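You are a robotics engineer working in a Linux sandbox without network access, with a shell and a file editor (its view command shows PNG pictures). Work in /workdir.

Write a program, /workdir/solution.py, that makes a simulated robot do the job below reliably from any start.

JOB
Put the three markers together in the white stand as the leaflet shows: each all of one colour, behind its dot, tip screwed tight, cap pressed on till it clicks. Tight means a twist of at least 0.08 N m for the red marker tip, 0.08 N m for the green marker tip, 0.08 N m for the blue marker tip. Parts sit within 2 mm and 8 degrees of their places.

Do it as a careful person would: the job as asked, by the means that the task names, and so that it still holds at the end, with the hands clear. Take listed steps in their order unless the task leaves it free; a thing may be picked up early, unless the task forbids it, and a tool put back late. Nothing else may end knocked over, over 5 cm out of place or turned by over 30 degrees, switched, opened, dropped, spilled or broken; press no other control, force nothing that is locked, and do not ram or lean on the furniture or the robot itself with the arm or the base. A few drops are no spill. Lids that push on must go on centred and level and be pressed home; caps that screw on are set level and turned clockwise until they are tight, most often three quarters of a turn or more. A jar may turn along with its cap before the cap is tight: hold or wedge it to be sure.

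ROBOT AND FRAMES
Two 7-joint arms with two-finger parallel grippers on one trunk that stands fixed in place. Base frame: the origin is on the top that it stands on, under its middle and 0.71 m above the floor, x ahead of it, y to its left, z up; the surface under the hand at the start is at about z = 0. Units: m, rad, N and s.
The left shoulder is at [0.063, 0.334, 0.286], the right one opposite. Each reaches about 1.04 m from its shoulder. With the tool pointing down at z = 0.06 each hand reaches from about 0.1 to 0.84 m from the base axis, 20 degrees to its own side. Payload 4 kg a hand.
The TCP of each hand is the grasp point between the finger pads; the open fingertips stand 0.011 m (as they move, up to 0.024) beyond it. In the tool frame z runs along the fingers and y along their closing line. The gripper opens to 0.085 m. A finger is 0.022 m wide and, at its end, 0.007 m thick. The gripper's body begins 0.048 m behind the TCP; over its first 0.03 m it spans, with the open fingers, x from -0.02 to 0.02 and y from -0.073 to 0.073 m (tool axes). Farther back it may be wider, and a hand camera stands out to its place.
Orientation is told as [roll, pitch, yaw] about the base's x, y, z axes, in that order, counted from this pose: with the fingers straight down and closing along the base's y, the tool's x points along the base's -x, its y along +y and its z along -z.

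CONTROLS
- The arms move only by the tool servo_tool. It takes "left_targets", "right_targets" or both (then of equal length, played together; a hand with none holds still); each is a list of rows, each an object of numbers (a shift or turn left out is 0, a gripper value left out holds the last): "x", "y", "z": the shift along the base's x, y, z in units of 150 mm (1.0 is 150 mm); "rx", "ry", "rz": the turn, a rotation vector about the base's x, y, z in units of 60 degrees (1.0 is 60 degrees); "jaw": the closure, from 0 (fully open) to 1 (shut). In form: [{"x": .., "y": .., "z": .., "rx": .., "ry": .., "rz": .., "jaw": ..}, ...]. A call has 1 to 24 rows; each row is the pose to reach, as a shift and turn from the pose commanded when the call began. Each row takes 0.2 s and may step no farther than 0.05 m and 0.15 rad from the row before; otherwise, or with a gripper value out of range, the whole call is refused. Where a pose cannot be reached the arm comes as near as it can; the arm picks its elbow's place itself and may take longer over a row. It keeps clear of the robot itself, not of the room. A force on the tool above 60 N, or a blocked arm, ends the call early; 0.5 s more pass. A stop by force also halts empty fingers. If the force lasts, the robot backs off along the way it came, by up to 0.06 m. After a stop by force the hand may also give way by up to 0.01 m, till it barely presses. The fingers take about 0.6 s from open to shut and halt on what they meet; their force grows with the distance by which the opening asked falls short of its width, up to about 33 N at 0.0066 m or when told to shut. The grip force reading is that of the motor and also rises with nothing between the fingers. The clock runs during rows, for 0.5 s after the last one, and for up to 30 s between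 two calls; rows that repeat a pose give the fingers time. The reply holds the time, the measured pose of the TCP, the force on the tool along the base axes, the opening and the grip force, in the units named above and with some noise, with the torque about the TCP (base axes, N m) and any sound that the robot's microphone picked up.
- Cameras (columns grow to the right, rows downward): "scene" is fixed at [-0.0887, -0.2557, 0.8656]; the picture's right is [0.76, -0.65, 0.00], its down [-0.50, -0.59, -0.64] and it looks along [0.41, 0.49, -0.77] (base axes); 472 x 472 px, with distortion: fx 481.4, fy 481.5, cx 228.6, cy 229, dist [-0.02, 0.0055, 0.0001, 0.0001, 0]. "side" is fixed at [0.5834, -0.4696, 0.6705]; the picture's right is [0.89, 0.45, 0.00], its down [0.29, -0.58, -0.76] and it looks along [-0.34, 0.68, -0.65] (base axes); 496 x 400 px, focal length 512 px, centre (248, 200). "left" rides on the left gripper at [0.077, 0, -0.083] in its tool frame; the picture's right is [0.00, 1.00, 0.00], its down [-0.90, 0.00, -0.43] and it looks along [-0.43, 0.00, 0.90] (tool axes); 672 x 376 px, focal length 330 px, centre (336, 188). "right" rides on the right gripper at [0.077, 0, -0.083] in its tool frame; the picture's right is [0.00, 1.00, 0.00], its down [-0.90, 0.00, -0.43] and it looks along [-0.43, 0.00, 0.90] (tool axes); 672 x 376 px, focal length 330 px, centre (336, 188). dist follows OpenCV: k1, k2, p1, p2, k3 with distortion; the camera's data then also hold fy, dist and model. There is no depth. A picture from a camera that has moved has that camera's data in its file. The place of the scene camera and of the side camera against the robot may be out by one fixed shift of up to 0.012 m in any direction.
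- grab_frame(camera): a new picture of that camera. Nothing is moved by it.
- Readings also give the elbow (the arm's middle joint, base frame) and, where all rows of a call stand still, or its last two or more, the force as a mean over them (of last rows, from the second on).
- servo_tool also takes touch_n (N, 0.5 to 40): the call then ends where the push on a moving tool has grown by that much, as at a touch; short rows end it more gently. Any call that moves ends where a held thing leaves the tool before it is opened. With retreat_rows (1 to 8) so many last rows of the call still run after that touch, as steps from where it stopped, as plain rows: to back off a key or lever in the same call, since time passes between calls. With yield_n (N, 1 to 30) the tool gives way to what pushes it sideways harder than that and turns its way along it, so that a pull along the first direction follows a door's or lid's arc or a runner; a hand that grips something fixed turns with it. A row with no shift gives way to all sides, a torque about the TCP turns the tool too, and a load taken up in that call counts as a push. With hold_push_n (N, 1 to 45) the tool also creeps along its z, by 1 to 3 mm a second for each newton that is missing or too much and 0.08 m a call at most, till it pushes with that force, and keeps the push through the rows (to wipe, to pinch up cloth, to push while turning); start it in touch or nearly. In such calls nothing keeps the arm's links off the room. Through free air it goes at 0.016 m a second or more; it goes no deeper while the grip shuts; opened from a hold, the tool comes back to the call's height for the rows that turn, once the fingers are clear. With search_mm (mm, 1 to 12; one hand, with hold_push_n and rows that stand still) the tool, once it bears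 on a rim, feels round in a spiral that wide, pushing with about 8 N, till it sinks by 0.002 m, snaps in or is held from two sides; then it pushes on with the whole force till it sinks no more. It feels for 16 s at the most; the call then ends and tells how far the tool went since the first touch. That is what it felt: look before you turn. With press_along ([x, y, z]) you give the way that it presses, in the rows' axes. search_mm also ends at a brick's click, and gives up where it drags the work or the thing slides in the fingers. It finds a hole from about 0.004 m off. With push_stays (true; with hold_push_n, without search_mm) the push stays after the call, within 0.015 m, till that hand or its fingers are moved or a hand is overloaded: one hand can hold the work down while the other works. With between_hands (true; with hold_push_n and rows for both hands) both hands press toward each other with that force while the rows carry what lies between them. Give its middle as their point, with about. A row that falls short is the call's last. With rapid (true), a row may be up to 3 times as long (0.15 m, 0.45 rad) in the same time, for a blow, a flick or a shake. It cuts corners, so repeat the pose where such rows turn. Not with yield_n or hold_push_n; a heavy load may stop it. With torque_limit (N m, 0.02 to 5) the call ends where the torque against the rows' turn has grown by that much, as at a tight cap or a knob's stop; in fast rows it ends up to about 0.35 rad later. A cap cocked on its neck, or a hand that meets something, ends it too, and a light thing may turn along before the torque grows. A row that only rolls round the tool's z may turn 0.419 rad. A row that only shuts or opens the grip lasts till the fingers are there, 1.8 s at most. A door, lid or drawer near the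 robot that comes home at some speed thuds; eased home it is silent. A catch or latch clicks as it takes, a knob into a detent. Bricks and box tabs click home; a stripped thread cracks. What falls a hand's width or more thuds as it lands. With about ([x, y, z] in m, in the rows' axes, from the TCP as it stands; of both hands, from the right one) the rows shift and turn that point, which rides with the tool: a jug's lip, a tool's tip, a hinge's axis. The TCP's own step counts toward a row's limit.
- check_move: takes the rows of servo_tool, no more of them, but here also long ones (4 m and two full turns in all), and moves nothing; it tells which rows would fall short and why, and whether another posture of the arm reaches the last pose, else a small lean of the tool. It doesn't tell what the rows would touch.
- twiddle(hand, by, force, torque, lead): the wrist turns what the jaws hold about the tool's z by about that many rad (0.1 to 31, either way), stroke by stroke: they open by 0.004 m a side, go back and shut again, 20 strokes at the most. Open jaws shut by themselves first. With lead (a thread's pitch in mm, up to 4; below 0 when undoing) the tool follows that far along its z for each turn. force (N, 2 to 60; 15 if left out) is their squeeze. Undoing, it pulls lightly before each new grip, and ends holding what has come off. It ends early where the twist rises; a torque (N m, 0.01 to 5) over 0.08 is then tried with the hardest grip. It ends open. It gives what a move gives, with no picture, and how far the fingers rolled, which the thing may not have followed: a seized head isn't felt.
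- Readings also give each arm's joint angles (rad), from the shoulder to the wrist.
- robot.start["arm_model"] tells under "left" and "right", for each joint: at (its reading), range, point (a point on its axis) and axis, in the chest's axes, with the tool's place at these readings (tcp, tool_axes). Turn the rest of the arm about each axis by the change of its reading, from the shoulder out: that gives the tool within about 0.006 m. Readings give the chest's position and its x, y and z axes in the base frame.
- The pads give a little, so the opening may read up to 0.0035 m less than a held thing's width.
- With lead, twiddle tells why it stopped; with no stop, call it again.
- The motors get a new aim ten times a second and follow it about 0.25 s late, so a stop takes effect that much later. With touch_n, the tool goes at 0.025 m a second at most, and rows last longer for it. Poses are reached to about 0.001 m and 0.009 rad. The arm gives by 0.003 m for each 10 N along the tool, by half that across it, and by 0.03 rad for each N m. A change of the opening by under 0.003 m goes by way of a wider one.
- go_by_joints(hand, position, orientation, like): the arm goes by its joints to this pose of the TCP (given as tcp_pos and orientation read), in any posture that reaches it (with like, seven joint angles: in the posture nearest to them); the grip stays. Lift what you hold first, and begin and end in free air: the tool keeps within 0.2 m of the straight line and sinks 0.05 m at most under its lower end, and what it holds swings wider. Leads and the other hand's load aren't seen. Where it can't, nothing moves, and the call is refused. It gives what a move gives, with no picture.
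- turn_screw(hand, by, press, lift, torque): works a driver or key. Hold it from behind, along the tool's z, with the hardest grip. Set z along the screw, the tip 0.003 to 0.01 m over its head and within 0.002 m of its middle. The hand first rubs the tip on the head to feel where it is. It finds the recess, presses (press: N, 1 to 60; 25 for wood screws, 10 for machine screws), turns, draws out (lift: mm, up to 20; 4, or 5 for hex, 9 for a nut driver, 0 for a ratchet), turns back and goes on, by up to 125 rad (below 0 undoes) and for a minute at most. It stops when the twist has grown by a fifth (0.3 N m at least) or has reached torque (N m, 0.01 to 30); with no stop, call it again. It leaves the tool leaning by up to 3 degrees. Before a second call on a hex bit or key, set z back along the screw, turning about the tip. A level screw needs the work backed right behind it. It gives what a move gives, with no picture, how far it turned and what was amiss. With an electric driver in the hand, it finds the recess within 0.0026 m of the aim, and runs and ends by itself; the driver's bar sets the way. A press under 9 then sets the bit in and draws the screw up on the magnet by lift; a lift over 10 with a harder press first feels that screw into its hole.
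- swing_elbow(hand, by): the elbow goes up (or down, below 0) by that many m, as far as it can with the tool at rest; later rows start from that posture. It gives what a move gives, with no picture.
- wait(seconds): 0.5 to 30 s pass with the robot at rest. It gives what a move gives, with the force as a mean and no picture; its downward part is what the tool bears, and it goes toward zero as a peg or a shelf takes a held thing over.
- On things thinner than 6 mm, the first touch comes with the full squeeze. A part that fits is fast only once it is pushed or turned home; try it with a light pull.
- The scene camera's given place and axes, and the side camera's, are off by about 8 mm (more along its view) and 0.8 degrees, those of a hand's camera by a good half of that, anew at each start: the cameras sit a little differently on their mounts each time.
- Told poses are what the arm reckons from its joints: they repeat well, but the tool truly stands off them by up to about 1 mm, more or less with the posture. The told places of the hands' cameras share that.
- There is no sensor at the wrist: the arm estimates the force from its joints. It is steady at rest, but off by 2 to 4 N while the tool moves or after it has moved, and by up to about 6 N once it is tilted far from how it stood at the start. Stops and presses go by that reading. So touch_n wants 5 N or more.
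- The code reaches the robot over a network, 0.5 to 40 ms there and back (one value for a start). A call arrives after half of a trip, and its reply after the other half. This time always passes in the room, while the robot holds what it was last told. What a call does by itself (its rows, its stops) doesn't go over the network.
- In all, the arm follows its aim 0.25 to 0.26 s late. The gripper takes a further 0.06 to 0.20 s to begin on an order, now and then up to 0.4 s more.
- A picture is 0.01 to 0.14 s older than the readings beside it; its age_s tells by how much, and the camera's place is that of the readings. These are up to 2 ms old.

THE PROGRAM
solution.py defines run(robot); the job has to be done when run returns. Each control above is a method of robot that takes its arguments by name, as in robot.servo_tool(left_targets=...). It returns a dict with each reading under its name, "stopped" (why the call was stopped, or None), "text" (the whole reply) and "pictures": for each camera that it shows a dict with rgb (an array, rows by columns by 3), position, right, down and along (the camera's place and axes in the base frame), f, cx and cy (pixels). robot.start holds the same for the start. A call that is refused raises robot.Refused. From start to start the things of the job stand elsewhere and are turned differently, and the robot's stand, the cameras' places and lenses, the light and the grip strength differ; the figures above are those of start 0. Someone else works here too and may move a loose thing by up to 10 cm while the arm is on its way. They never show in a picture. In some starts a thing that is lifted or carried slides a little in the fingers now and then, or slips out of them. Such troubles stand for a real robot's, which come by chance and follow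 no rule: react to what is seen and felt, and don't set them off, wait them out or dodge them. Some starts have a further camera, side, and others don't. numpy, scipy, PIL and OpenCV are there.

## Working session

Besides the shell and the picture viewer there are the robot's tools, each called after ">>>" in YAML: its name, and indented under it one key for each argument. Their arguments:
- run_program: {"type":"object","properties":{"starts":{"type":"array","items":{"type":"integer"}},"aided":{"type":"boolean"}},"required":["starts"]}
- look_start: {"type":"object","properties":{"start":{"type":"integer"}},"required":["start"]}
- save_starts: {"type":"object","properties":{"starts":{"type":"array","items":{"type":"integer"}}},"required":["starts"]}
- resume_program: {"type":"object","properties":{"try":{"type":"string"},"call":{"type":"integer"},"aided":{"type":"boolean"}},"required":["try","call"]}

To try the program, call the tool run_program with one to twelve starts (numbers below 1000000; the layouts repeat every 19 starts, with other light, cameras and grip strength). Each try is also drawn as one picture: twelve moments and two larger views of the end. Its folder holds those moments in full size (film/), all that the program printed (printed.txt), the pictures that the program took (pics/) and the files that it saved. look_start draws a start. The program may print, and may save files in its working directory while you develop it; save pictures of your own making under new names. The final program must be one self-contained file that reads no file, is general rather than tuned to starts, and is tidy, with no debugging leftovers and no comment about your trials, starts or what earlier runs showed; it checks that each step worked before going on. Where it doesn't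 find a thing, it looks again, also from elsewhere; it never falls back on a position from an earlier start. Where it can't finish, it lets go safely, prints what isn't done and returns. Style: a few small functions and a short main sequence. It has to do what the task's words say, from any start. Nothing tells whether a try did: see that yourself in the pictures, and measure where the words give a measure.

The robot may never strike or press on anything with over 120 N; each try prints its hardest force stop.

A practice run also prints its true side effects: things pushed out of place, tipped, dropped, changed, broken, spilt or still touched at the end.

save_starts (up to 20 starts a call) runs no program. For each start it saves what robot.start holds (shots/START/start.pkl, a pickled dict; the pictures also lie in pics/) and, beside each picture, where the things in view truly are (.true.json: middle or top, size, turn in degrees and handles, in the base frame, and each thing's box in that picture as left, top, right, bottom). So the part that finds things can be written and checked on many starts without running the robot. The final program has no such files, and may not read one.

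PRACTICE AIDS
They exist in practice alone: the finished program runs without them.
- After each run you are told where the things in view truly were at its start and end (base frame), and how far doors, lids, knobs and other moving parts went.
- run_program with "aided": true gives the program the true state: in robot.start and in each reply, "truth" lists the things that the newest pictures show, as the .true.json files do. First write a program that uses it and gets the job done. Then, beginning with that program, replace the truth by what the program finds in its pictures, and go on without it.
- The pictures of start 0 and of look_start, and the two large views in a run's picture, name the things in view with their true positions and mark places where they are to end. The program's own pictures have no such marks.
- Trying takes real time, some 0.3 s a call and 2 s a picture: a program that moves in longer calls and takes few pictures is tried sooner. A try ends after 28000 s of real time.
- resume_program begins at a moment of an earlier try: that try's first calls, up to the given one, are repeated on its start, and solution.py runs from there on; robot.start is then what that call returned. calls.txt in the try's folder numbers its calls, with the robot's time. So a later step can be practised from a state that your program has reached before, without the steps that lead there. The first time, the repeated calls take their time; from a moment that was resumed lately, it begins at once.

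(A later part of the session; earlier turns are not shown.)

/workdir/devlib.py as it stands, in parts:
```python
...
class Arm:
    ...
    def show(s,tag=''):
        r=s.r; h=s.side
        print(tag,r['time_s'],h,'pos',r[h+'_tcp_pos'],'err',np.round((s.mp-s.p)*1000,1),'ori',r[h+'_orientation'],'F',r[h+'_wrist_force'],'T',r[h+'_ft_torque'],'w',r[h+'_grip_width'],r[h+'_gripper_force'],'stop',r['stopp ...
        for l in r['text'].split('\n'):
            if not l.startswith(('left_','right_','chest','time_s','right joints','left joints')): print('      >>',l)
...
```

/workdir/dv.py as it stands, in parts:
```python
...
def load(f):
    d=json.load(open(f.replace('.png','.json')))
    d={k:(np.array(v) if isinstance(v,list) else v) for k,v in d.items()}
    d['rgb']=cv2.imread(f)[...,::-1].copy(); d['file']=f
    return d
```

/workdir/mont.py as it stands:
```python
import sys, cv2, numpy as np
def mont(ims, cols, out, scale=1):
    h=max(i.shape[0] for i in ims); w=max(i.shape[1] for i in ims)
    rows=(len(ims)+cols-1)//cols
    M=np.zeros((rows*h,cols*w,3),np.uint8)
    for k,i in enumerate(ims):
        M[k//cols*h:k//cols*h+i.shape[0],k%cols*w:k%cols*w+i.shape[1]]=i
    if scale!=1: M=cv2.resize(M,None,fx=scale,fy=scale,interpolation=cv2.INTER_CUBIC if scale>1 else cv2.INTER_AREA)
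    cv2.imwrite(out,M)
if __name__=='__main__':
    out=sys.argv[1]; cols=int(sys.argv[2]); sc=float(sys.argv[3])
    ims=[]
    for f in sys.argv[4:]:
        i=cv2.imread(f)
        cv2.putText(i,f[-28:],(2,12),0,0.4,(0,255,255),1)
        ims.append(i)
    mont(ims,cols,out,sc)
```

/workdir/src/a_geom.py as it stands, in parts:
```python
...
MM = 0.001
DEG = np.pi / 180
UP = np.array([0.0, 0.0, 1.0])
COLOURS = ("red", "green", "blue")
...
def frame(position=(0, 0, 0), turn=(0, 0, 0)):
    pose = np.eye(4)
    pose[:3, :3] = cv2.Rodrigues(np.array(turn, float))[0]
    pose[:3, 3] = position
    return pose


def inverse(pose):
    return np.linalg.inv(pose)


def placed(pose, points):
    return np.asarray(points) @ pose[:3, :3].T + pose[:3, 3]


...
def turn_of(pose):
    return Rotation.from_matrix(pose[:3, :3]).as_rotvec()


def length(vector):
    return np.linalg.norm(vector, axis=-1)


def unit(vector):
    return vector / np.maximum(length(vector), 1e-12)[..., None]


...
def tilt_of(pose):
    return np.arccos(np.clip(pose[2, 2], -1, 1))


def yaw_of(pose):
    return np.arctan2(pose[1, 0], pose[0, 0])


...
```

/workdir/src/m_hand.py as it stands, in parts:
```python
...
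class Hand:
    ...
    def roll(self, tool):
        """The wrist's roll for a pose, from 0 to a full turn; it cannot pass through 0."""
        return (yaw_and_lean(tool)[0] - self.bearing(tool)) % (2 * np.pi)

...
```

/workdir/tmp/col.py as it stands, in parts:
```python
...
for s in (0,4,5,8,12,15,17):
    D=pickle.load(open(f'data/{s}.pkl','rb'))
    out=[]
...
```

View /workdir/tmp/m.png

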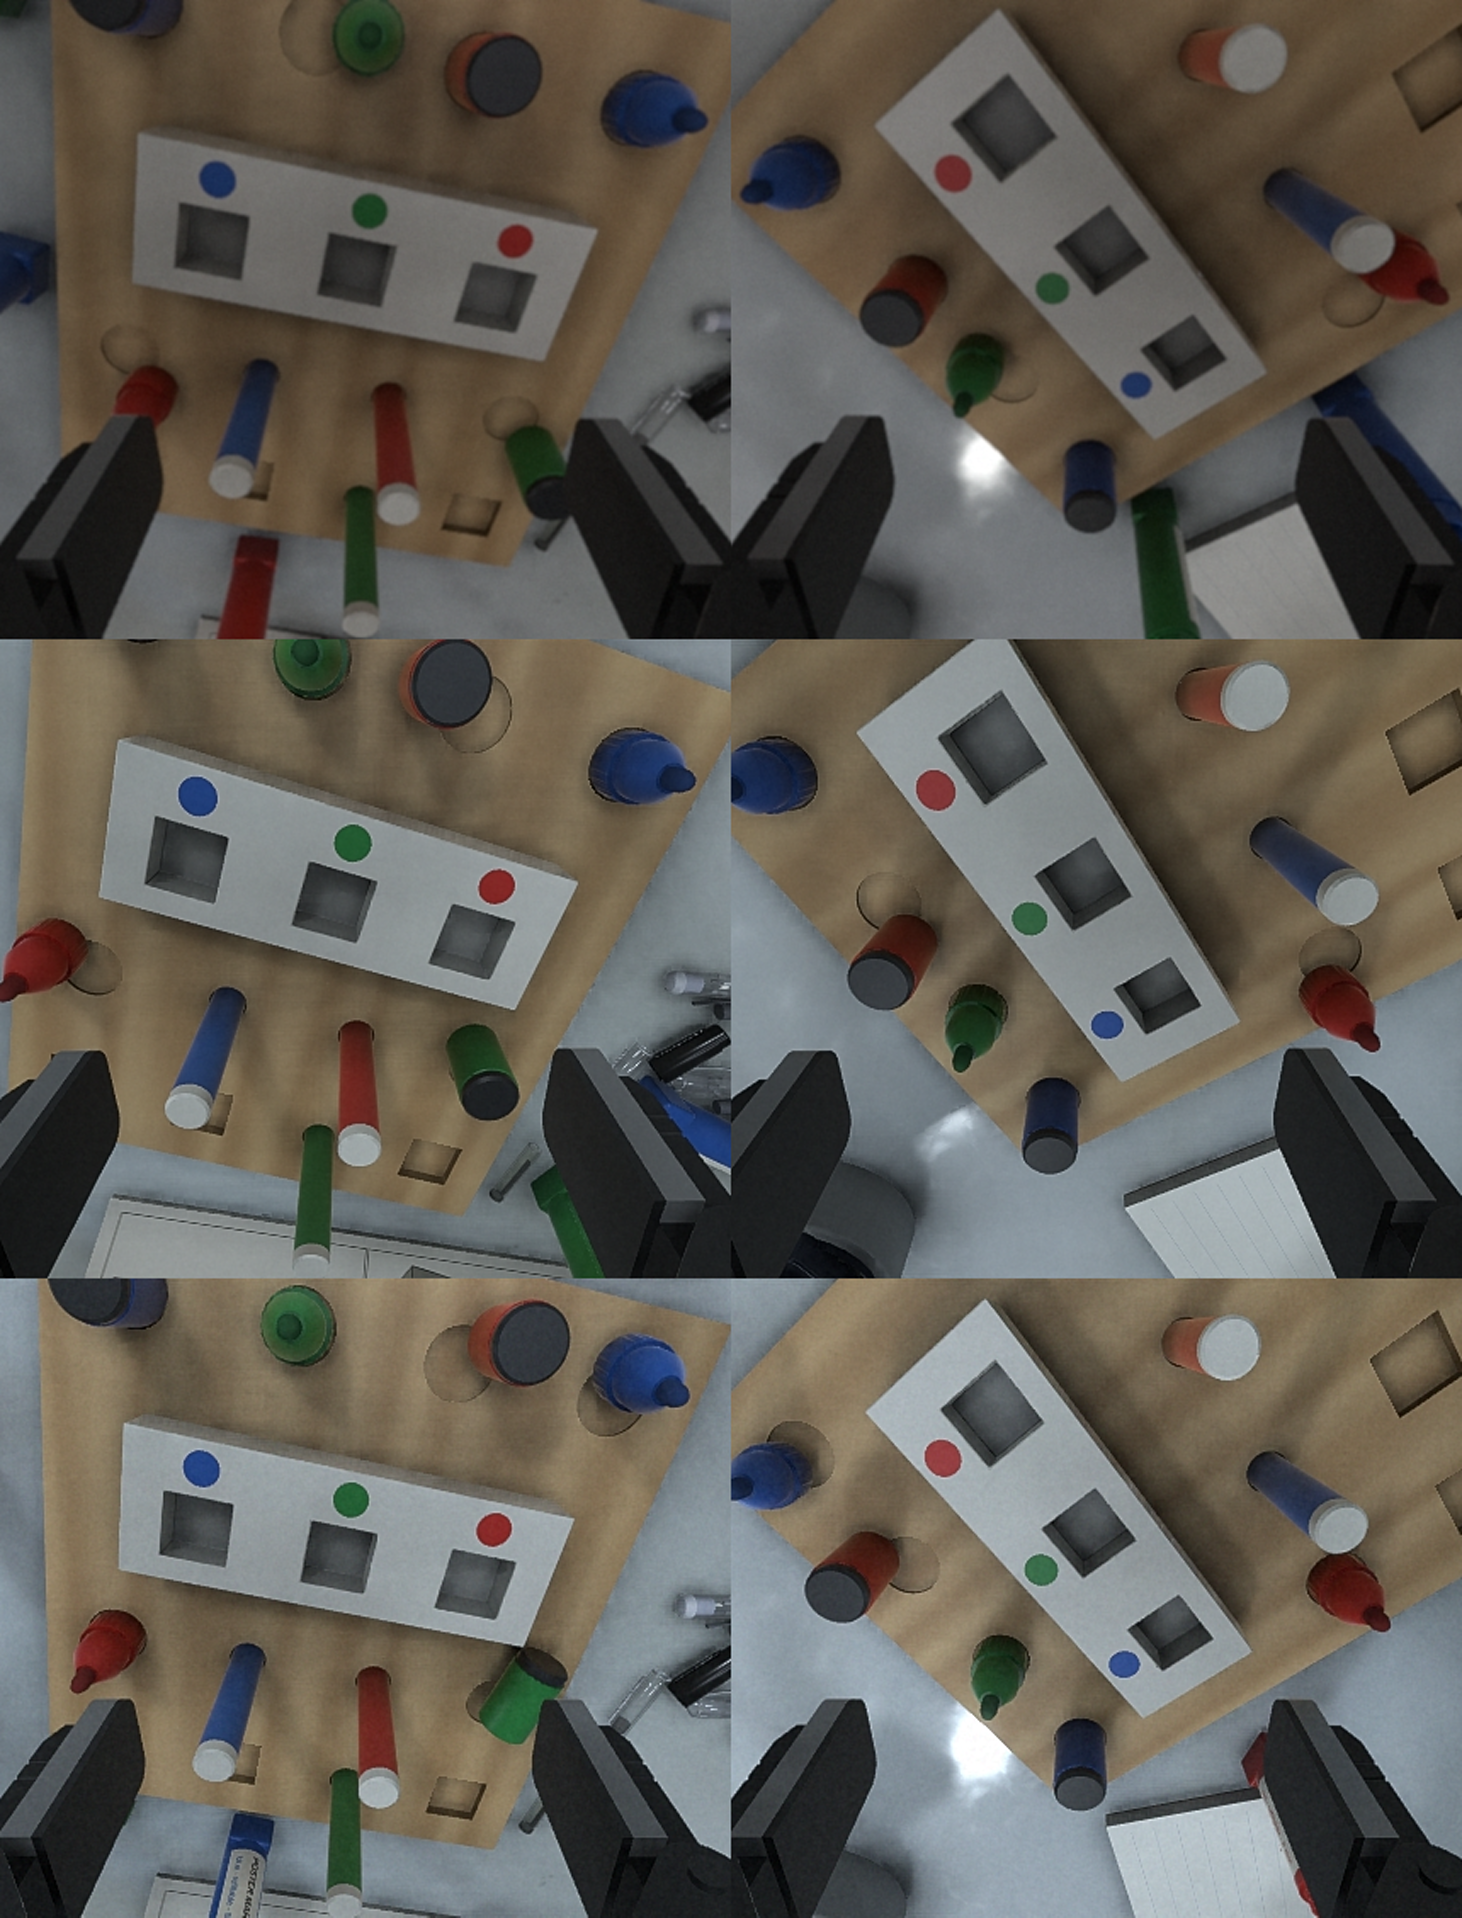

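```bash
cd /workdir && cat > src/b_shapes.py <<'E'

# ---------------------------------------------------------------- shapes, as convex pieces

OWN, WHITE, BLACK, HIDDEN = "own", "white", "black", "hidden"
PAINTS = COLOURS + (WHITE, BLACK, HIDDEN)
STAND_TOP = 0.042
BOARD_TOP = 0.016
SOCKET_SIDE = {"red": 0.058, "green": 0.0, "blue": -0.058}
DOT_TO_SOCKET = 0.0245


def ring(height, radius, angles=np.arange(24) * 15 * DEG):
    return np.c_[radius * np.cos(angles), radius * np.sin(angles), np.full(len(angles), height)] * MM


def square(height, half):
    return ring(height, half * np.sqrt(2), np.arange(45, 360, 90) * DEG)


def box(x, y, z):
    return np.array(list(itertools.product(x, y, z)), float)


def piece(paint, *rings, facing=None):
    return paint, np.vstack(rings), facing


def label_strip(middle):
    edges = np.array([middle - 12, middle + 12]) * DEG
    return piece(WHITE, ring(24, 13, edges), ring(80, 13, edges), facing=unit(ring(0, 1, edges).sum(0)))


# A part's z runs up from its bottom; a barrel's label and the stand's dots are toward their -x.
SHAPES = {
    "barrel": [piece(OWN, square(0, 10.5), square(4, 13), square(18, 13)),
               piece(OWN, ring(18, 13), ring(88, 13)),
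               piece(OWN, ring(88, 10.6), ring(97.3, 10.6)),
               *(label_strip(middle) for middle in (144, 168, 192, 216))],
    "cartridge": [piece(WHITE, ring(0, 8), ring(5, 8)),
                  piece(OWN, ring(5, 8), ring(83, 8)),
                  piece(WHITE, ring(83, 8), ring(88, 8))],
    "tip": [piece(OWN, ring(0, 13), ring(16, 13)),
            piece(OWN, ring(16, 11), ring(24, 11), ring(38, 5)),
            piece(OWN, ring(38, 4), ring(46, 3.5), ring(48.5, 1.5))],
    "cap": [piece(OWN, ring(0, 13), ring(38, 13)),
            piece(BLACK, ring(38, 13), ring(42, 13))],
    "stand": [piece(WHITE, box((-0.0365, 0.0235), (-0.088, 0.088), (-0.026, 0))),
              *(piece(colour, ring(0, 6.7) + (-DOT_TO_SOCKET, y, 0), facing=UP) for colour, y in SOCKET_SIDE.items())],
}


@dataclass(eq=False)
class Thing:
    kind: str
    colour: str = ""
    pose: np.ndarray = None
    seated: bool = False

    def __str__(self):
        return f"{self.colour} {self.kind}".strip()

    @property
    def size(self):
        return max(points[:, 2].max() for _, points, _ in SHAPES[self.kind])

    @property
    def middle(self):
        return placed(self.pose, UP * self.size / 2)

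    def at(self, pose):
        return Thing(self.kind, self.colour, pose)


def finger_boxes(opening):
    """The moving parts of the gripper in the tool's frame."""
    half, end = opening / 2, 0.011 + 0.0575 * (np.sqrt(1 - ((half - 0.0055) / 0.0575) ** 2) - 0.765)
    return [box((-wide, wide), (side * (half + inner), side * (half + outer)), (end - back, end - front))
            for side in (-1, 1)
            for wide, inner, outer, front, back in ((0.011, 0, 0.008, 0, 0.02), (0.011, 0, 0.013, 0.02, 0.04),
                                                    (0.014, 0.002, 0.031, 0.038, 0.058),
                                                    (0.02, -0.002, 0.016, 0.05, 0.09))]

E
cat > src/c_view.py <<'E'

# ---------------------------------------------------------------- pictures

def ramp(value, low, high):
    return np.clip((value - low) / (high - low), 0, 1)


def balanced(rgb):
    """The picture scaled so that the grey table comes out at about 1 in each channel."""
    image = rgb.astype(np.float32)
    samples = cv2.blur(image, (5, 5))[::4, ::4].reshape(-1, 3)
    top, level = samples.max(1), samples.mean(1)
    grey = (samples.min(1) > 0.7 * top) & (level > np.median(level)) & (top < 245)
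    return image / np.median(samples[grey] if grey.sum() > 100 else level[:, None], axis=0)


def paint_masks(image):
    r, g, b = cv2.split(cv2.GaussianBlur(image, (0, 0), 0.8))
    top, least = np.maximum.reduce([r, g, b]), np.minimum.reduce([r, g, b])
    tints = np.array([np.minimum(r - g, r - 2 * g + b), np.minimum(g - (r + b) / 2, g - b), b - np.maximum(r, g)])
    plain = ramp((top - least) / (top + 0.15), 0.3, 0.15)
    return [*ramp(tints / (top + 0.08), 0.09, 0.25), plain * ramp(top, 0.45, 0.7), plain * ramp(top, 0.8, 0.55)]


class View:
    """A picture from a hand's camera."""

    def __init__(self, hand, picture):
        self.hand, self.tool, self.opening = hand, hand.pose, hand.width
        axes = np.transpose([picture["right"], picture["down"], picture["along"]])
        self.told = frame(picture["position"], Rotation.from_matrix(axes).as_rotvec())
        self.focal, self.centre = picture["f"], np.array([picture["cx"], picture["cy"]]) - 0.5
        self.image = balanced(picture["rgb"])
        self.masks = paint_masks(self.image)
        self.size = np.array(self.image.shape[1::-1])
        self.mount(hand.mount_error)

    def mount(self, error):
        self.pose = self.told @ error
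        self.eye, self.from_base = self.pose[:3, 3], inverse(self.pose)
        self.open_air = np.ones(self.image.shape[:2], np.uint8)
        for corners in finger_boxes(self.opening):
            cv2.fillConvexPoly(self.open_air, cv2.convexHull(self.pixels(placed(self.tool, corners)).astype(np.int32)), 0)

    def pixels(self, points):
        seen = placed(self.from_base, points)
        return seen[..., :2] / np.maximum(seen[..., 2:], 0.01) * self.focal + self.centre

    def on_level(self, pixels, height):
        rays = np.c_[(pixels - self.centre) / self.focal, np.ones(len(pixels))] @ self.pose[:3, :3].T
        return self.eye + rays * ((height - self.eye[2]) / np.minimum(rays[:, 2], -0.05))[:, None]


def looked_up(image, pixels, outside=0):
    """The image's values at the nearest pixels."""
    u, v = np.rint(pixels[..., 0]).astype(int), np.rint(pixels[..., 1]).astype(int)
    inside = (u >= 0) & (u < image.shape[1]) & (v >= 0) & (v < image.shape[0])
    return np.where(inside, image[v * inside, u * inside], outside)


def sampled(image, pixels):
    return cv2.remap(image, pixels.astype(np.float32), None, cv2.INTER_LINEAR, borderMode=cv2.BORDER_REPLICATE)


# ---------------------------------------------------------------- the stand, and calibration on its dots

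def dot_places(stand_pose):
    return placed(stand_pose, [(-DOT_TO_SOCKET, y, 0) for y in SOCKET_SIDE.values()])


def round_spots(view, mask):
    """The pixels of the dot-sized spots of a colour that have white around them."""
    count, labels, stats, middles = cv2.connectedComponentsWithStats((mask > 0.9).astype(np.uint8))
    spots, rim = [], ring(0, 9.5)
    for area, middle, place in zip(stats[1:, 4], middles[1:], view.on_level(middles[1:], STAND_TOP)):
        expected = cv2.contourArea(view.pixels(place + ring(0, 6.7)).astype(np.float32))
        if 0.6 < area / (expected + 1) < 1.7 and looked_up(view.masks[3], view.pixels(place + rim)).mean() > 0.6:
            spots.append(middle)
    return spots


def find_dots(view):
    """The pixels of the stand's three dots, or None."""
    for pixels in itertools.product(*(round_spots(view, mask) for mask in view.masks[:3])):
        red, green, blue = view.on_level(np.array(pixels), STAND_TOP)
        if length(red + blue - 2 * green) < 6 * MM and abs(length(red - blue) - 0.116) < 0.012:
            return np.array(pixels)
    return None


def stand_pose_from(view, pixels):
    red, green, blue = view.on_level(pixels, STAND_TOP)
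    yaw = np.arctan2(*(red - blue)[1::-1]) - np.pi / 2
    return frame(green, UP * yaw) @ frame((DOT_TO_SOCKET, 0, 0))


def calibrate(views):
    """The error of the camera's mount and the stand's pose, or None if the views disagree."""
    sightings = [(view, dots) for view in views if (dots := find_dots(view)) is not None]
    if len(sightings) < 4:
        return None
    first = stand_pose_from(*sightings[-1])

    def misses(x):
        dots = dot_places(first @ frame(x[6:9], UP * x[9]))
        seen = [placed(inverse(view.told @ frame(x[:3], x[3:6])), dots) for view, _ in sightings]
        errors = [at[:, :2] / at[:, 2:] * view.focal + view.centre - pixels for at, (view, pixels) in zip(seen, sightings)]
        return np.r_[np.ravel(errors), x[:3] / 0.03, x[8] / 0.002]

    best = least_squares(misses, np.zeros(10), loss="soft_l1", f_scale=0.5, x_scale=0.01)
    if np.percentile(np.abs(best.fun), 90) > 1.2:
        return None
    return frame(best.x[:3], best.x[3:6]), first @ frame(best.x[6:9], UP * best.x[9])

E
cat > lab.py <<'E'
"""offline helpers"""
import pickle,sys,glob,os,time
import numpy as np
np.set_printoptions(precision=3,suppress=True,linewidth=200)
for _f in sorted(glob.glob('/workdir/src/[a-w]_*.py')): exec(compile(open(_f).read(),_f,'exec'))
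from mont import mont
class FakeHand:
    def __init__(s,side='right'): s.mount_error=np.eye(4); s.side=side
def views_of(s,folder='data'):
    D=pickle.load(open(f'/workdir/{folder}/{s}.pkl','rb')); H={}; V=[]; T={}
    for d in D:
        h=H.setdefault(d['side'],FakeHand(d['side']))
        h.pose=d['pose']; h.width=d['width']; v=View(h,d); v.rgb=d['rgb']; v.tag=d['tag']; V.append(v)
        T.update({t['name']:t for t in d['truth']})
    return V,T
def calibrated(s,folder='data'):
    V,T=views_of(s,folder)
    for side in {v.hand.side for v in V}:
        W=[v for v in V if v.hand.side==side]
        e,st=calibrate(W)
        for v in W: v.mount(e)
    return V,T,st
NAMES={'barrel':'marker barrel','cartridge':'ink cartridge','tip':'marker tip','cap':'marker cap'}
E
cat > tmp/t1.py <<'E'
from lab import *
import lab
for s in range(19):
    V,T=views_of(s)
    n=''.join('x' if find_dots(v) is not None else '.' for v in V)
    r=calibrate(V)
    if r is None: print(s,n,'fail'); continue
    e,st=r
    for v in V: v.mount(e)
    res=np.array([v.pixels(dot_places(st))-find_dots(v) for v in V if find_dots(v) is not None])
    c=placed(st,(-0.0065,0,0))
    print(s,n,np.round(e[:3,3]*1000,1),np.round(turn_of(e)/DEG,2),'res',round(res.std(),2),round(abs(res).max(),2),'stand',np.round((c-T['marker stand']['centre'])*1000-(0,0,13),1),round(yaw_of(st)/DEG-90-T['marker stand']['yaw'],1))
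E
PYTHONPATH=. python3 tmp/t1.py
```

```text
Traceback (most recent call last):
  File "/workdir/tmp/t1.py", line 1, in <module>
    from lab import *
  File "/workdir/lab.py", line 5, in <module>
    for _f in sorted(glob.glob('/workdir/src/[a-w]_*.py')): exec(compile(open(_f).read(),_f,'exec'))
                                                            ~~~~^^^^^^^^^^^^^^^^^^^^^^^^^^^^^^^^^^^^
  File "/workdir/src/a_geom.py", line 9, in <module>
    import cv2
ModuleNotFoundError: No module named 'cv2'
```

```bash
cd /workdir && python3 - <<'E'
p='src/b_shapes.py'; s=open(p).read()
s=s.replace("""    half, end = opening / 2, 0.011 + 0.0575 * (np.sqrt(1 - ((half - 0.0055) / 0.0575) ** 2) - 0.765)
""","""    half, end = opening / 2, fingertips(opening)
""").replace('''def finger_boxes(opening):''','''def fingertips(opening):
    """How far the fingers reach beyond the TCP."""
    return np.sqrt(0.0575 ** 2 - (opening / 2 - 0.0055) ** 2) - 0.033


def finger_boxes(opening):''')
open(p,'w').write(s)
E
python3 tmp/t1.py
```

```text
0 xxxxx.xxxx [ 0.8 -1.5 -7. ] [ 0.2   0.07 -0.01] res 0.19 0.42 stand [-0.5 -0.5 -0.5] 0.1
1 xxxxx.xxxx [ 3.3 -5.8 -0.6] [0.42 0.01 0.27] res 0.33 1.66 stand [-1.9  0.  -0.1] -0.2
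2 .xxx..xxxx [ 1.1  2.3 -2.2] [-0.29 -0.07 -0.19] res 0.19 0.35 stand [-0.  -0.   0.1] -0.1
3 xxxxx.xxxx [ 3.6  4.6 -8.7] [0.22 0.43 0.13] res 0.16 0.57 stand [ 0.  -0.6  0.5] 0.0
4 .xxx..xxxx [-1.9  1.1  1.4] [-0.36 -0.46 -0.31] res 0.1 0.3 stand [-0.3  0.2  0.8] 0.0
5 .xxx..xxxx [-0.8  3.  -5.7] [ 0.18  0.22 -0.41] res 0.18 0.38 stand [-1.4  0.5 -0.2] 0.1
6 .xxx..xxxx [ 2.6 -0.7 -0.1] [-0.31 -0.31 -0.25] res 0.11 0.28 stand [-1.1  0.1  0.5] -0.3
7 xxxxx.xxxx [ 4.5 -1.2 -6.3] [ 0.09 -0.01 -0.26] res 0.13 0.35 stand [-0.1  0.4  0.4] -0.0
8 xxxxx.xxxx [ 2.5  0.1 -2.9] [-0.02 -0.11  0.09] res 0.37 1.2 stand [-0.  -1.1  0. ] -0.0
9 xxxxxxxxxx [ 0.9 -2.7  4.3] [-0.51 -0.5  -0.1 ] res 0.32 0.93 stand [ 1.7 -1.9 -0.3] -360.0
10 xxxxx.xxxx [-0.3  2.3 -0.5] [ 0.3  -0.    0.09] res 0.16 0.47 stand [-0.8  1.1  0.1] 0.0
11 .xxx..xxxx [ 2.6 -0.7 -5. ] [ 0.09  0.06 -0.18] res 0.13 0.34 stand [-1.7  0.2 -0.1] 0.0
12 .xxx..xxxx [3.8 3.6 8.1] [-0.05  0.09  0.26] res 0.12 0.29 stand [-0.6 -0.6  0.1] -0.0
13 xxxxx.xxxx [ 1.2 -1.4  2.2] [0.14 0.21 0.18] res 0.13 0.33 stand [-0.2 -0.2  0.6] -0.1
14 .xxx..xxxx [2.5 2.3 6.5] [ 0.32 -0.19  0.05] res 0.3 0.93 stand [-2.3 -0.3 -0.9] -0.1
15 .xxxx.xxxx [ -0.7   1.5 -10.3] [-0.54  0.09  0.12] res 0.34 0.96 stand [-0.7  0.6  2.8] -0.1
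16 .xxxx.xxxx [-3.2  2.5  0.1] [ 0.06 -0.26  0.3 ] res 0.39 1.09 stand [-1.8 -0.1  0.6] -0.2
17 .xxx..xxxx [ 3.2  5.3 -0.1] [ 0.09 -0.37  0.01] res 0.44 1.38 stand [-0.6 -1.2 -0.9] -0.0
18 xxxxx.xxxx [ 1.3 -6.7 -7.4] [ 0.45 -0.1  -0.12] res 0.19 0.38 stand [-1.9  0.8 -0. ] 0.1
```

```bash
cd /workdir && cat > tmp/t2.py <<'E'
from lab import *
ims=[]
for s in range(19):
    V,T,st=calibrated(s)
    D=pickle.load(open(f'data/{s}.pkl','rb'))
    if s in (1,8,14,15,16,17):
        print(s,[(D[k]['age_s'],np.round((v.pixels(dot_places(st))-find_dots(v)).mean(0),1).tolist()) for k,v in enumerate(V) if find_dots(v) is not None])
    v=V[2]
    # rectify onto the finger-tip plane
    g=np.mgrid[-0.02:0.02:0.0002,0.03:0.06:0.0002]
    row=[]
    for side in (-1,1):
        P=np.stack([g[0],side*g[1],np.full_like(g[0],0.011)],-1)
        im=np.mean([sampled(w.image,w.pixels(placed(w.tool,P))) for w in V],0)
        im=(np.clip(im,0,1)**0.7*255).astype(np.uint8)[...,::-1].copy()
        for x in (-0.011,0.011): im[int((x+0.02)/0.0002),::4]=(0,0,255)
        im[::4,int((0.0425-0.03)/0.0002)]=(0,0,255)
        row.append(im if side>0 else im[:,::-1])
    im=np.hstack(row).copy(); cv2.putText(im,str(s),(140,20),0,0.6,(0,255,255),1); ims.append(im)
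mont(ims,5,'tmp/m.png',1.2)
E
python3 tmp/t2.py
```

```text
1 [(0.046, [0.3, -0.6]), (0.026, [0.0, 0.3]), (0.029, [0.0, -0.2]), (0.042, [-0.5, 0.3]), (0.051, [0.0, 0.1]), (0.042, [0.2, -0.1]), (0.038, [-0.1, 0.2]), (0.024, [-0.1, 0.0]), (0.019, [-0.0, -0.2])]
8 [(0.129, [0.2, -0.3]), (0.107, [0.0, 0.6]), (0.119, [-0.9, -0.1]), (0.131, [-0.3, 0.1]), (0.109, [0.2, 0.1]), (0.099, [-0.4, 0.1]), (0.099, [0.2, -0.4]), (0.127, [0.0, -0.3]), (0.121, [0.2, 0.5])]
14 [(0.111, [0.1, -0.1]), (0.108, [-0.2, -0.1]), (0.107, [-0.0, 0.0]), (0.109, [0.7, 0.1]), (0.103, [-0.2, 0.1]), (0.106, [-0.1, 0.3]), (0.1, [-0.0, -0.6])]
15 [(0.134, [-0.2, -0.1]), (0.13, [0.1, 0.1]), (0.109, [0.1, 0.4]), (0.128, [0.2, -0.6]), (0.127, [-0.5, -0.1]), (0.139, [0.4, -0.3]), (0.135, [0.0, 0.7]), (0.114, [-0.2, -0.1])]
16 [(0.092, [-0.3, 0.4]), (0.069, [0.4, -0.1]), (0.072, [0.5, 0.6]), (0.092, [-0.2, -0.8]), (0.078, [-0.2, 0.1]), (0.077, [0.2, -0.3]), (0.082, [-0.3, 0.4]), (0.077, [0.1, -0.2])]
17 [(0.097, [0.2, 0.3]), (0.073, [0.3, -0.2]), (0.094, [-0.5, 0.0]), (0.083, [-0.8, 0.4]), (0.079, [0.2, -0.8]), (0.102, [-0.3, 0.0]), (0.09, [0.5, 0.0])]
```

View /workdir/tmp/m.png

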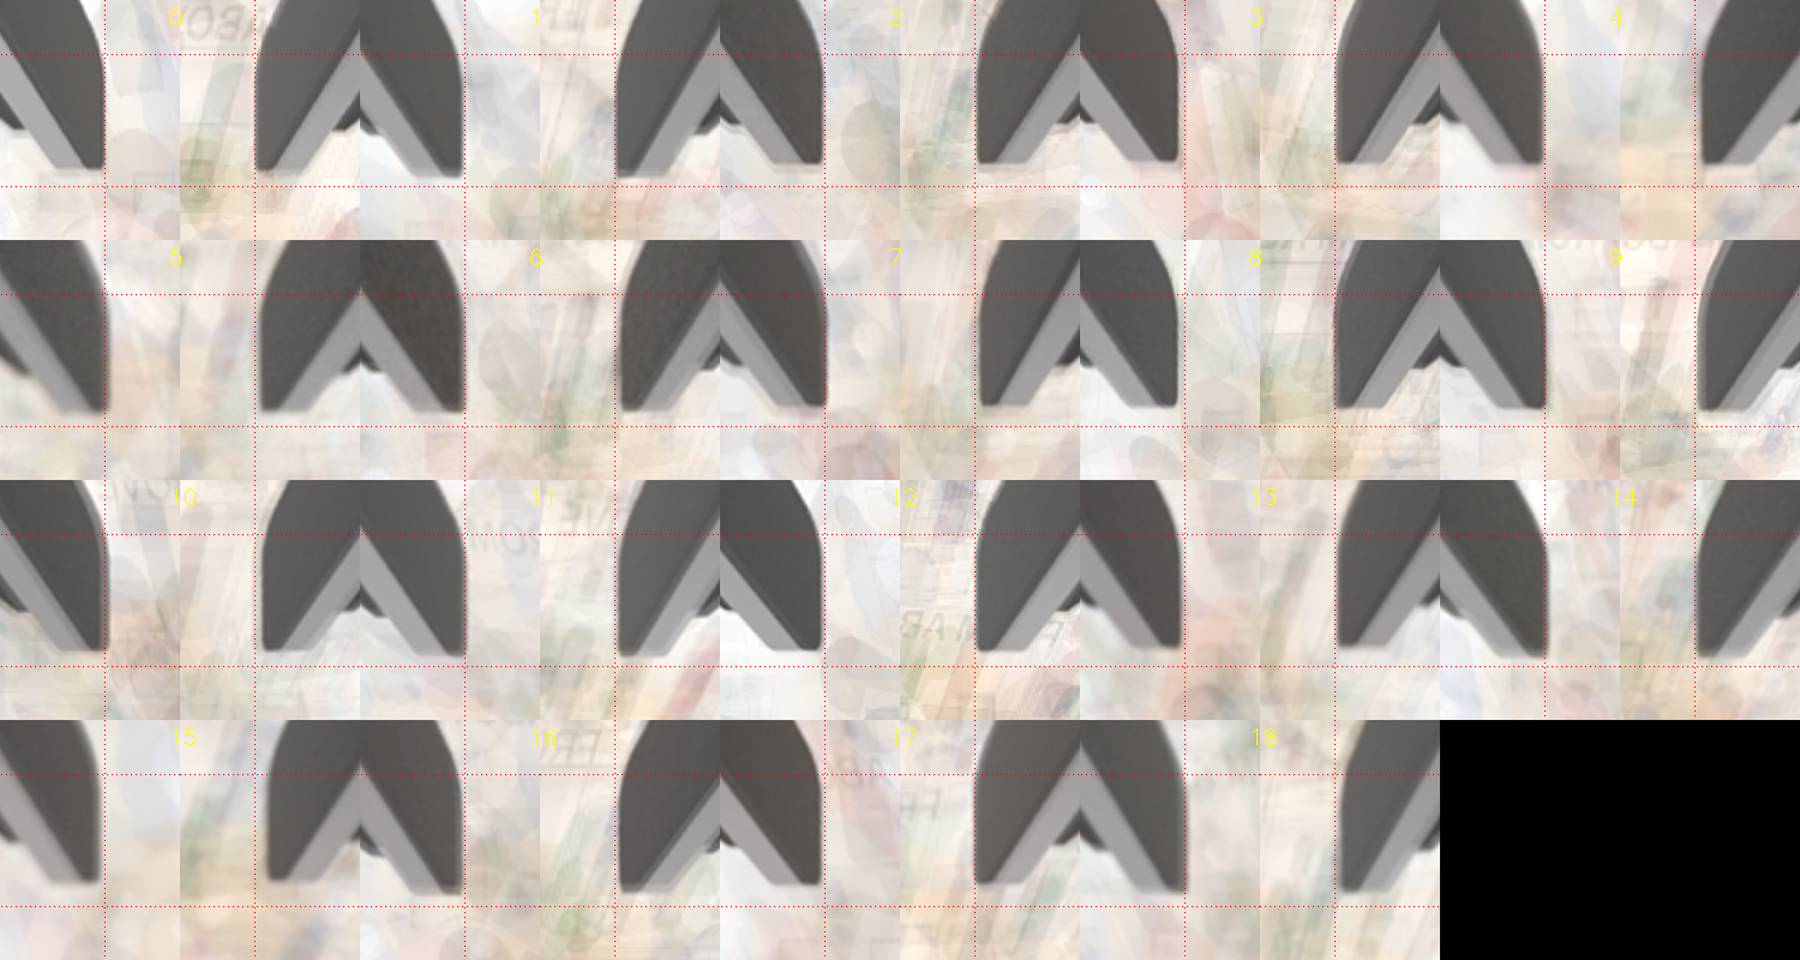

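```bash
cd /workdir && cat > src/d_fit.py <<'E'

# ---------------------------------------------------------------- fitting shapes to pictures

def outlines(view, thing):
    """For each piece that may show: distance, paint, and its outline as points and as pixels."""
    found = []
    for paint, points, facing in SHAPES[thing.kind]:
        points = placed(thing.pose, points)
        to_eye = view.eye - points.mean(0)
        if facing is not None and np.dot(thing.pose[:3, :3] @ facing, to_eye) <= 0:
            continue
        if np.dot(to_eye, view.pose[:3, 2]) > -0.04:
            continue
        pixels = view.pixels(points)
        hull = cv2.convexHull(pixels.astype(np.float32), returnPoints=False)[:, 0]
        distance = length(to_eye) - 0.02 * (facing is not None) + (thing.kind == "stand") * (1 + (facing is None))
        found.append((distance, PAINTS.index(thing.colour if paint == OWN else paint), points[hull], pixels[hull]))
    return found


def drawn(view, pieces):
    """A picture of which piece shows where, counted from 1."""
    picture = np.zeros(view.open_air.shape, np.uint8)
    for number in np.argsort([-piece[0] for piece in pieces]):
        cv2.fillConvexPoly(picture, np.rint(pieces[number][3] * 16).astype(np.int32), int(number) + 1, shift=4)
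    return picture


def visible_edges(view, own, others):
    """Points on the outlines where the paint changes: 3D points, pixels, outward normals, paints."""
    picture = drawn(view, own + others)
    paint_of = np.array([-1] + [piece[1] for piece in own + others])
    found = [np.zeros((0, 8))]
    for number, (_, paint, points, pixels) in enumerate(own):
        sides = np.roll(pixels, -1, 0) - pixels
        along = np.r_[0, np.cumsum(length(sides))]
        at = np.interp(np.arange(1, along[-1], max(2.5, along[-1] / 120)), along, np.arange(len(along)))
        side, share = at.astype(int), at[:, None] % 1
        points = points[side] * (1 - share) + np.roll(points, -1, 0)[side] * share
        pixels, normals = view.pixels(points), unit(sides[side] @ [[0, -1], [1, 0]])
        inner, outer = looked_up(picture, pixels - 1.5 * normals), looked_up(picture, pixels + 2.5 * normals)
        good = (inner == number + 1) & (paint_of[outer] != paint)
        good &= looked_up(view.open_air, pixels - 2 * normals) * looked_up(view.open_air, pixels + 3 * normals) > 0
        found.append(np.c_[points, pixels, normals, np.full(len(at), paint)][good])
    return np.vstack(found)


def edge_offsets(view, edges, reach):
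    """How far outward each edge truly lies, in pixels, and how clearly it shows."""
    steps = np.arange(-reach - 3, reach + 4)
    lines = edges[:, None, 3:5] + steps[:, None] * edges[:, None, 5:7]
    colours = sampled(view.image, lines)
    mask = sum((edges[:, 7:] == paint) * sampled(view.masks[paint], lines) for paint in np.unique(edges[:, 7]).astype(int))
    inner, outer = slice(1, -5), slice(5, -1)
    change = np.sqrt(colours[:, 4:-2]) - np.sqrt(colours[:, 2:-4])
    clarity = np.clip(1.5 * (mask[:, inner] - mask[:, outer]), 0, 1) * np.tanh(length(change) / 0.15)
    best = np.argmax(clarity * length(change) * np.exp(-0.5 * (steps[3:-3] / reach) ** 2), axis=1)
    rows = np.arange(len(edges))
    near = colours[rows[:, None], best[:, None] + np.arange(7)]
    slopes = np.einsum("nkc,nc->nk", np.diff(near, axis=1), near[:, 5] - near[:, 1])
    slopes = np.maximum(slopes - 0.3 * slopes.max(1, keepdims=True), 1e-9)
    return best - reach + slopes @ np.arange(-2.5, 3) / slopes.sum(1), clarity[rows, best]


def fit(views, things, doubt, others=(), axes=np.eye(3), reaches=(8, 5, 3, 2, 2)):
    """Moves the things as one till their outlines lie on the pictures' edges.

    doubt: how far they may be off, along and about the axes, in mm and degrees.
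    """
    doubt = np.array(doubt) * np.repeat([MM, DEG], 3)
    backdrops = [[piece for other in others for piece in outlines(view, other)] for view in views]
    total = np.zeros(6)
    for reach in reaches:
        middle, equations = things[0].middle, [np.zeros((0, 8))]
        for view, backdrop in zip(views, backdrops):
            edges = visible_edges(view, [piece for thing in things for piece in outlines(view, thing)], backdrop)
            if len(edges):
                points, normals = edges[:, :3], edges[:, 5:7]
                seen = placed(view.from_base, points)
                pull = np.c_[normals, -(normals * seen[:, :2]).sum(1) / seen[:, 2]] * view.focal / seen[:, 2:]
                pull = pull @ view.pose[:3, :3].T
                equations.append(np.c_[pull @ axes, np.cross(points - middle, pull) @ axes,
                                       np.transpose(edge_offsets(view, edges, reach))])
        equations, step = np.vstack(equations), np.zeros(6)
        slopes, offsets, clarity = equations[:, :6] * doubt, equations[:, 6], equations[:, 7]
        for scale in (reach, reach / 2, reach / 3, reach / 3):
            weighted = slopes.T * clarity / (1 + ((offsets - slopes @ step) / scale) ** 2) ** 2
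            step = np.linalg.solve(weighted @ slopes + np.eye(6), weighted @ offsets - total)
        total, step = total + step, step * doubt
        motion = frame(middle + axes @ step[:3], axes @ step[3:]) @ frame(-middle)
        for thing in things:
            thing.pose = motion @ thing.pose


def likeness(views, thing, others=()):
    """How well the pictures bear a thing out (0 to 1), and how many points of its outline show."""
    edge_hits, area_hits = [[]], [[]]
    for view in views:
        own, backdrop = outlines(view, thing), [piece for other in others for piece in outlines(view, other)]
        edges = visible_edges(view, own, backdrop)
        edges = edges[edges[:, 7] < len(COLOURS)]
        if len(edges):
            offsets, clarity = edge_offsets(view, edges, 3)
            edge_hits.append(ramp(clarity, 0.05, 0.3) * ramp(np.abs(offsets), 2.0, 1.0))
            picture = drawn(view, own + backdrop) * view.open_air
            area_hits += [view.masks[piece[1]][picture == number + 1] for number, piece in enumerate(own)]
    edge_hits, area_hits = np.concatenate(edge_hits), np.concatenate(area_hits)
    return (edge_hits.mean() * area_hits.mean() if len(edge_hits) else 0.0), len(edge_hits)

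E
cat >> lab.py <<'E'
def true_things(T):
    out=[]
    for c in COLOURS:
        for k,n in NAMES.items():
            t=T[f'{c} {n}']; th=Thing(k,c); th.tilt=t['tilt']
            th.pose=frame(t['centre'],UP*(t['yaw']+90)*DEG)@frame((0,0,-th.size/2)); out.append(th)
    return out
def overlay(view,things,scale=4,crop=None,pad=14,others=(),marks=True):
    im=cv2.resize((np.clip(view.image*0.62,0,1)**0.85*255).astype(np.uint8)[...,::-1],None,fx=scale,fy=scale,interpolation=cv2.INTER_CUBIC)
    own=[p for t in things for p in outlines(view,t)]
    E=visible_edges(view,own,[p for t in others for p in outlines(view,t)])
    if len(E) and marks:
        for e in E:
            cv2.circle(im,tuple(np.rint((e[3:5]+0.5)*scale-0.5).astype(int).tolist()),1 if scale>2 else 0,(0,255,255),-1)
    if crop:
        c=(view.pixels(things[0].middle)+0.5)*scale
        im=cv2.getRectSubPix(im,crop,(float(c[0]),float(c[1])))
    return im
E
cat > tmp/t3.py <<'E'
from lab import *
ims=[]
s=int(sys.argv[1])
V,T,st=calibrated(s)
P=true_things(T); stand=Thing('stand','',st)
for p in P:
    if p.tilt>20: continue
    O=[o for o in P if o is not p]+[stand]
    p0=p.middle; t=time.time(); l0=likeness(V,p,O)
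    fit(V,[p],(10,10,5,5,5,30 if p.kind=='barrel' else 1),O)
    print(p,np.round((p.middle-p0)*1000,1),round(tilt_of(p.pose)/DEG,1),np.round(l0,2),np.round(likeness(V,p,O),2),round(time.time()-t,2))
    best=sorted(V,key=lambda v:-likeness([v],p,O)[1])[:2]
    for v in best: ims.append(overlay(v,[p],3,(330,330),others=O))
mont(ims,6,'tmp/m.png')
E
python3 tmp/t3.py 12
```

```text
red barrel [ 0.5 -0.6 -1.9] 0.4 [  0.78 308.  ] [  0.81 309.  ] 0.11
red cartridge [ 0.4 -0.6 -1.3] 0.2 [  0.63 383.  ] [  0.76 378.  ] 0.09
red tip [ 0.4 -0.7  0.3] 0.9 [  0.73 399.  ] [  0.86 389.  ] 0.08
red cap [ 0.4 -0.2 -3.2] 0.7 [  0.74 187.  ] [  0.7 185. ] 0.07
green barrel [ 0.5 -0.2 -2.1] 0.2 [  0.75 330.  ] [  0.84 318.  ] 0.1
green cartridge [ 0.9 -0.5 -1. ] 0.7 [  0.6 298. ] [  0.65 292.  ] 0.08
green tip [ 0.4 -0.6  0.3] 0.0 [  0.7 317. ] [  0.74 318.  ] 0.08
green cap [ 0.5 -0.1 -1.8] 0.5 [  0.75 242.  ] [  0.79 234.  ] 0.07
blue cartridge [ 0.8 -0.5 -1.1] 0.7 [  0.42 364.  ] [  0.45 359.  ] 0.08
blue tip [ 0.5 -0.6 -0.3] 0.1 [  0.64 346.  ] [  0.7 353. ] 0.08
blue cap [ 0.2 -0.7 -2.3] 1.7 [  0.62 157.  ] [  0.57 155.  ] 0.07
```

View /workdir/tmp/m.png

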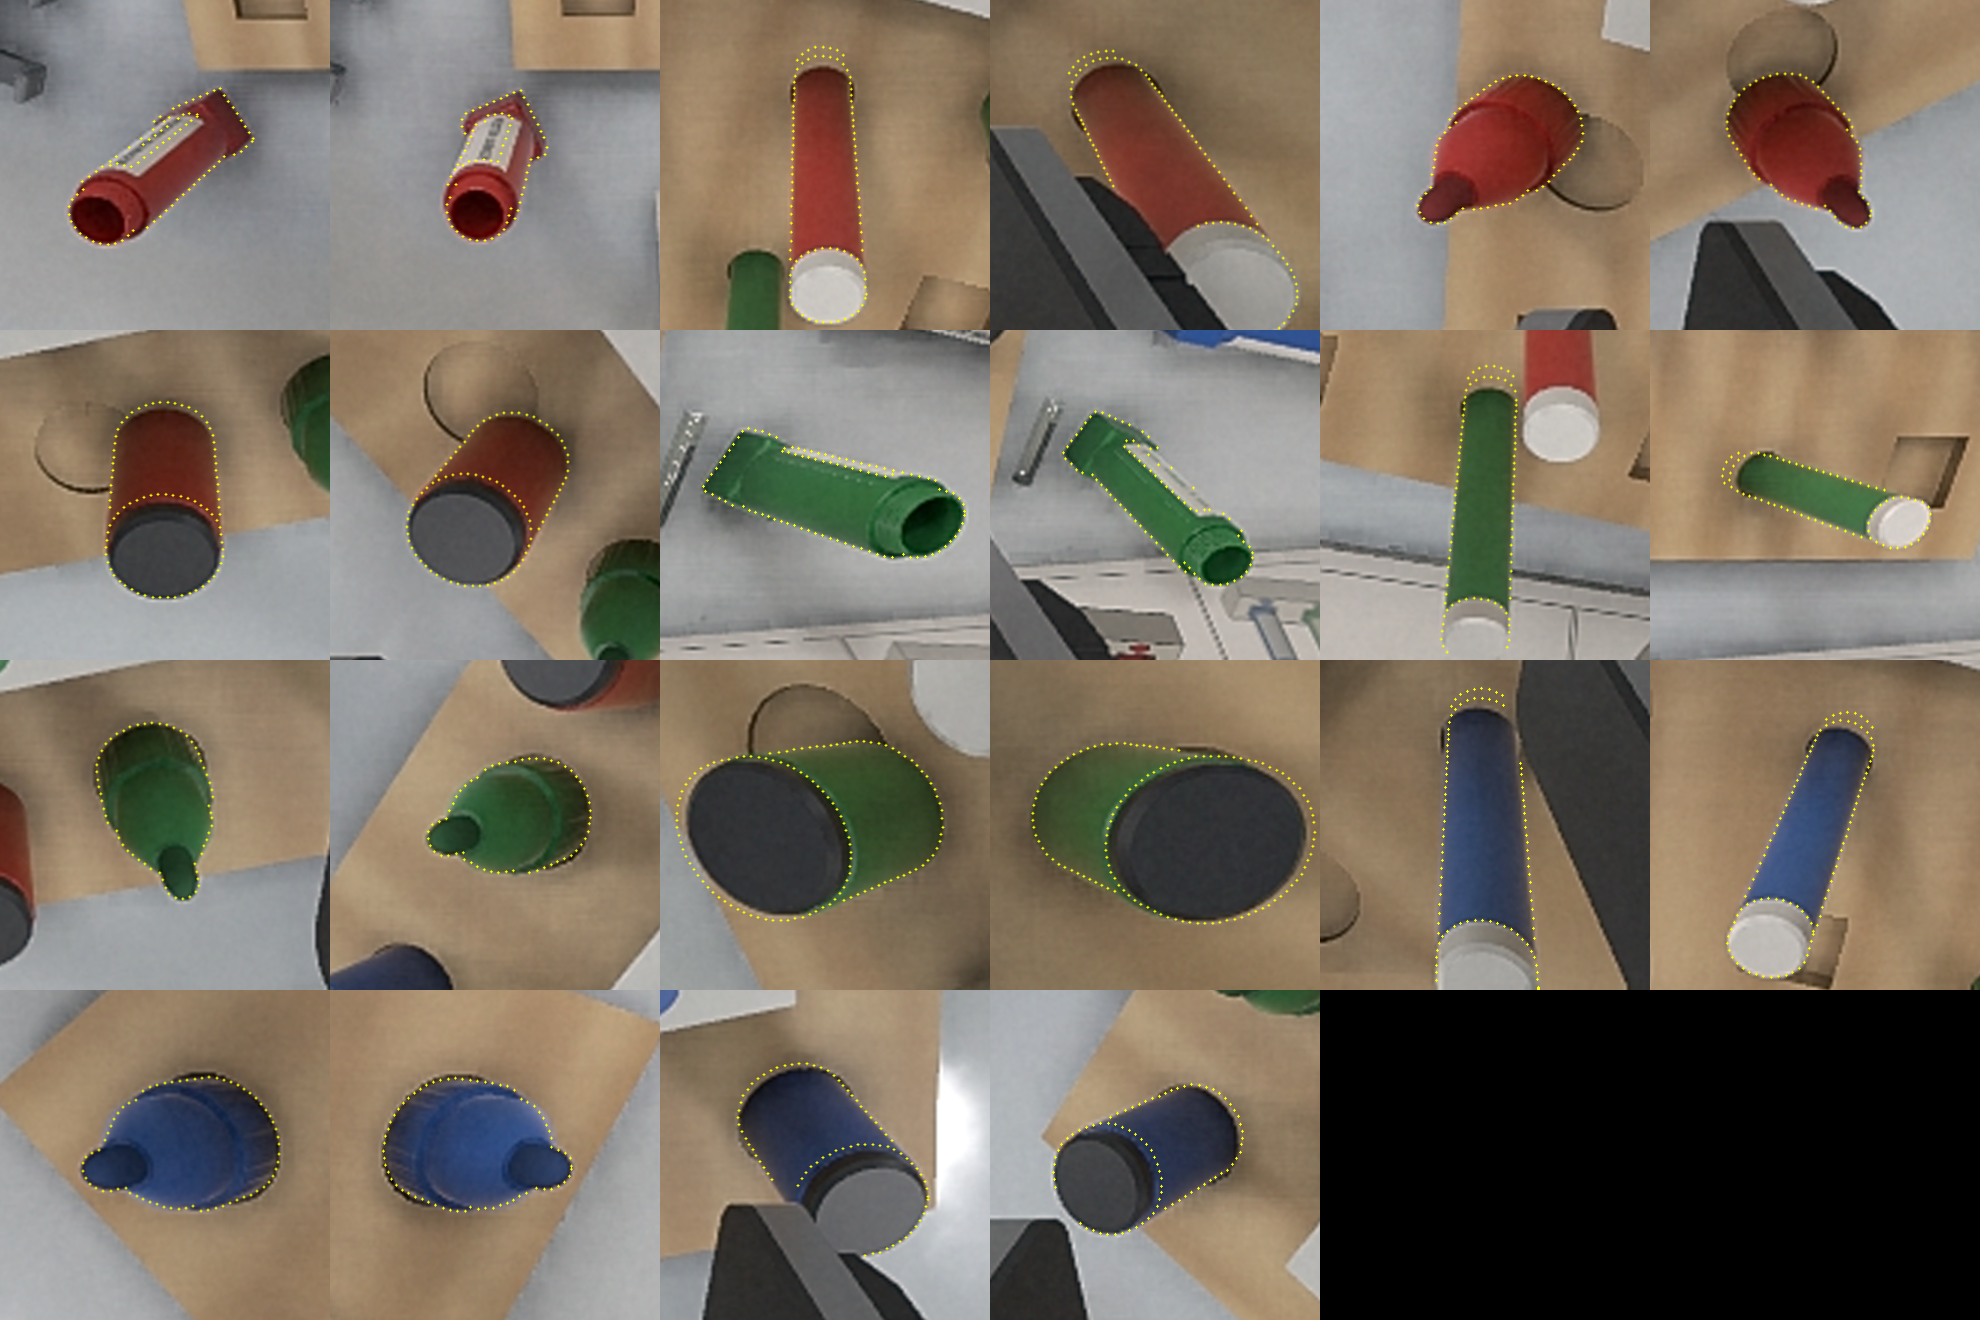

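```bash
cd /workdir && ls runs/00[2-6]_start0/pics/*.png | sed 's/runs.//; s/_start0.pics//; s/.png//' | tr '\n' ' '; python3 mont.py tmp/m.png 6 0.49 $(ls runs/00[2-6]_start0/pics/*_right.png runs/006_start0/pics/*_left.png | grep -v 000_ | head -60)
```

```text
002/000_left 002/000_right 002/000_scene 002/000_side 002/002_left 002/004_left 002/006_left 002/009_left 002/011_left 002/013_left 002/017_right 002/019_right 002/022_right 002/025_right 002/028_right 002/032_right 002/034_right 002/036_right 002/037_side 002/038_scene 003/000_left 003/000_right 003/000_scene 003/000_side 003/002_right 003/004_right 003/007_right 003/009_right 003/012_right 003/014_right 003/016_right 003/018_right 003/021_right 003/023_right 003/025_right 003/029_right 003/031_right 003/033_right 003/035_right 004/000_left 004/000_right 004/000_scene 004/000_side 004/003_right 004/006_right 004/015_right 004/023_right 004/026_right 004/029_right 004/031_right 004/036_right 004/038_right 004/043_right 004/045_right 004/047_right 004/050_right 004/054_right 004/057_right 004/059_right 004/063_right 004/066_right 004/069_right 004/072_right 004/075_right 004/077_right 005/078_right 005/086_right 005/088_right 005/093_right 005/095_right 005/099_right 005/104_right 005/108_right 005/112_right 005/117_right 006/082_right 006/085_right 006/088_right 006/091_right 006/094_right 006/097_right 006/099_right 006/109_left 006/111_left 006/113_left 006/117_left 006/119_left 006/121_left 
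```

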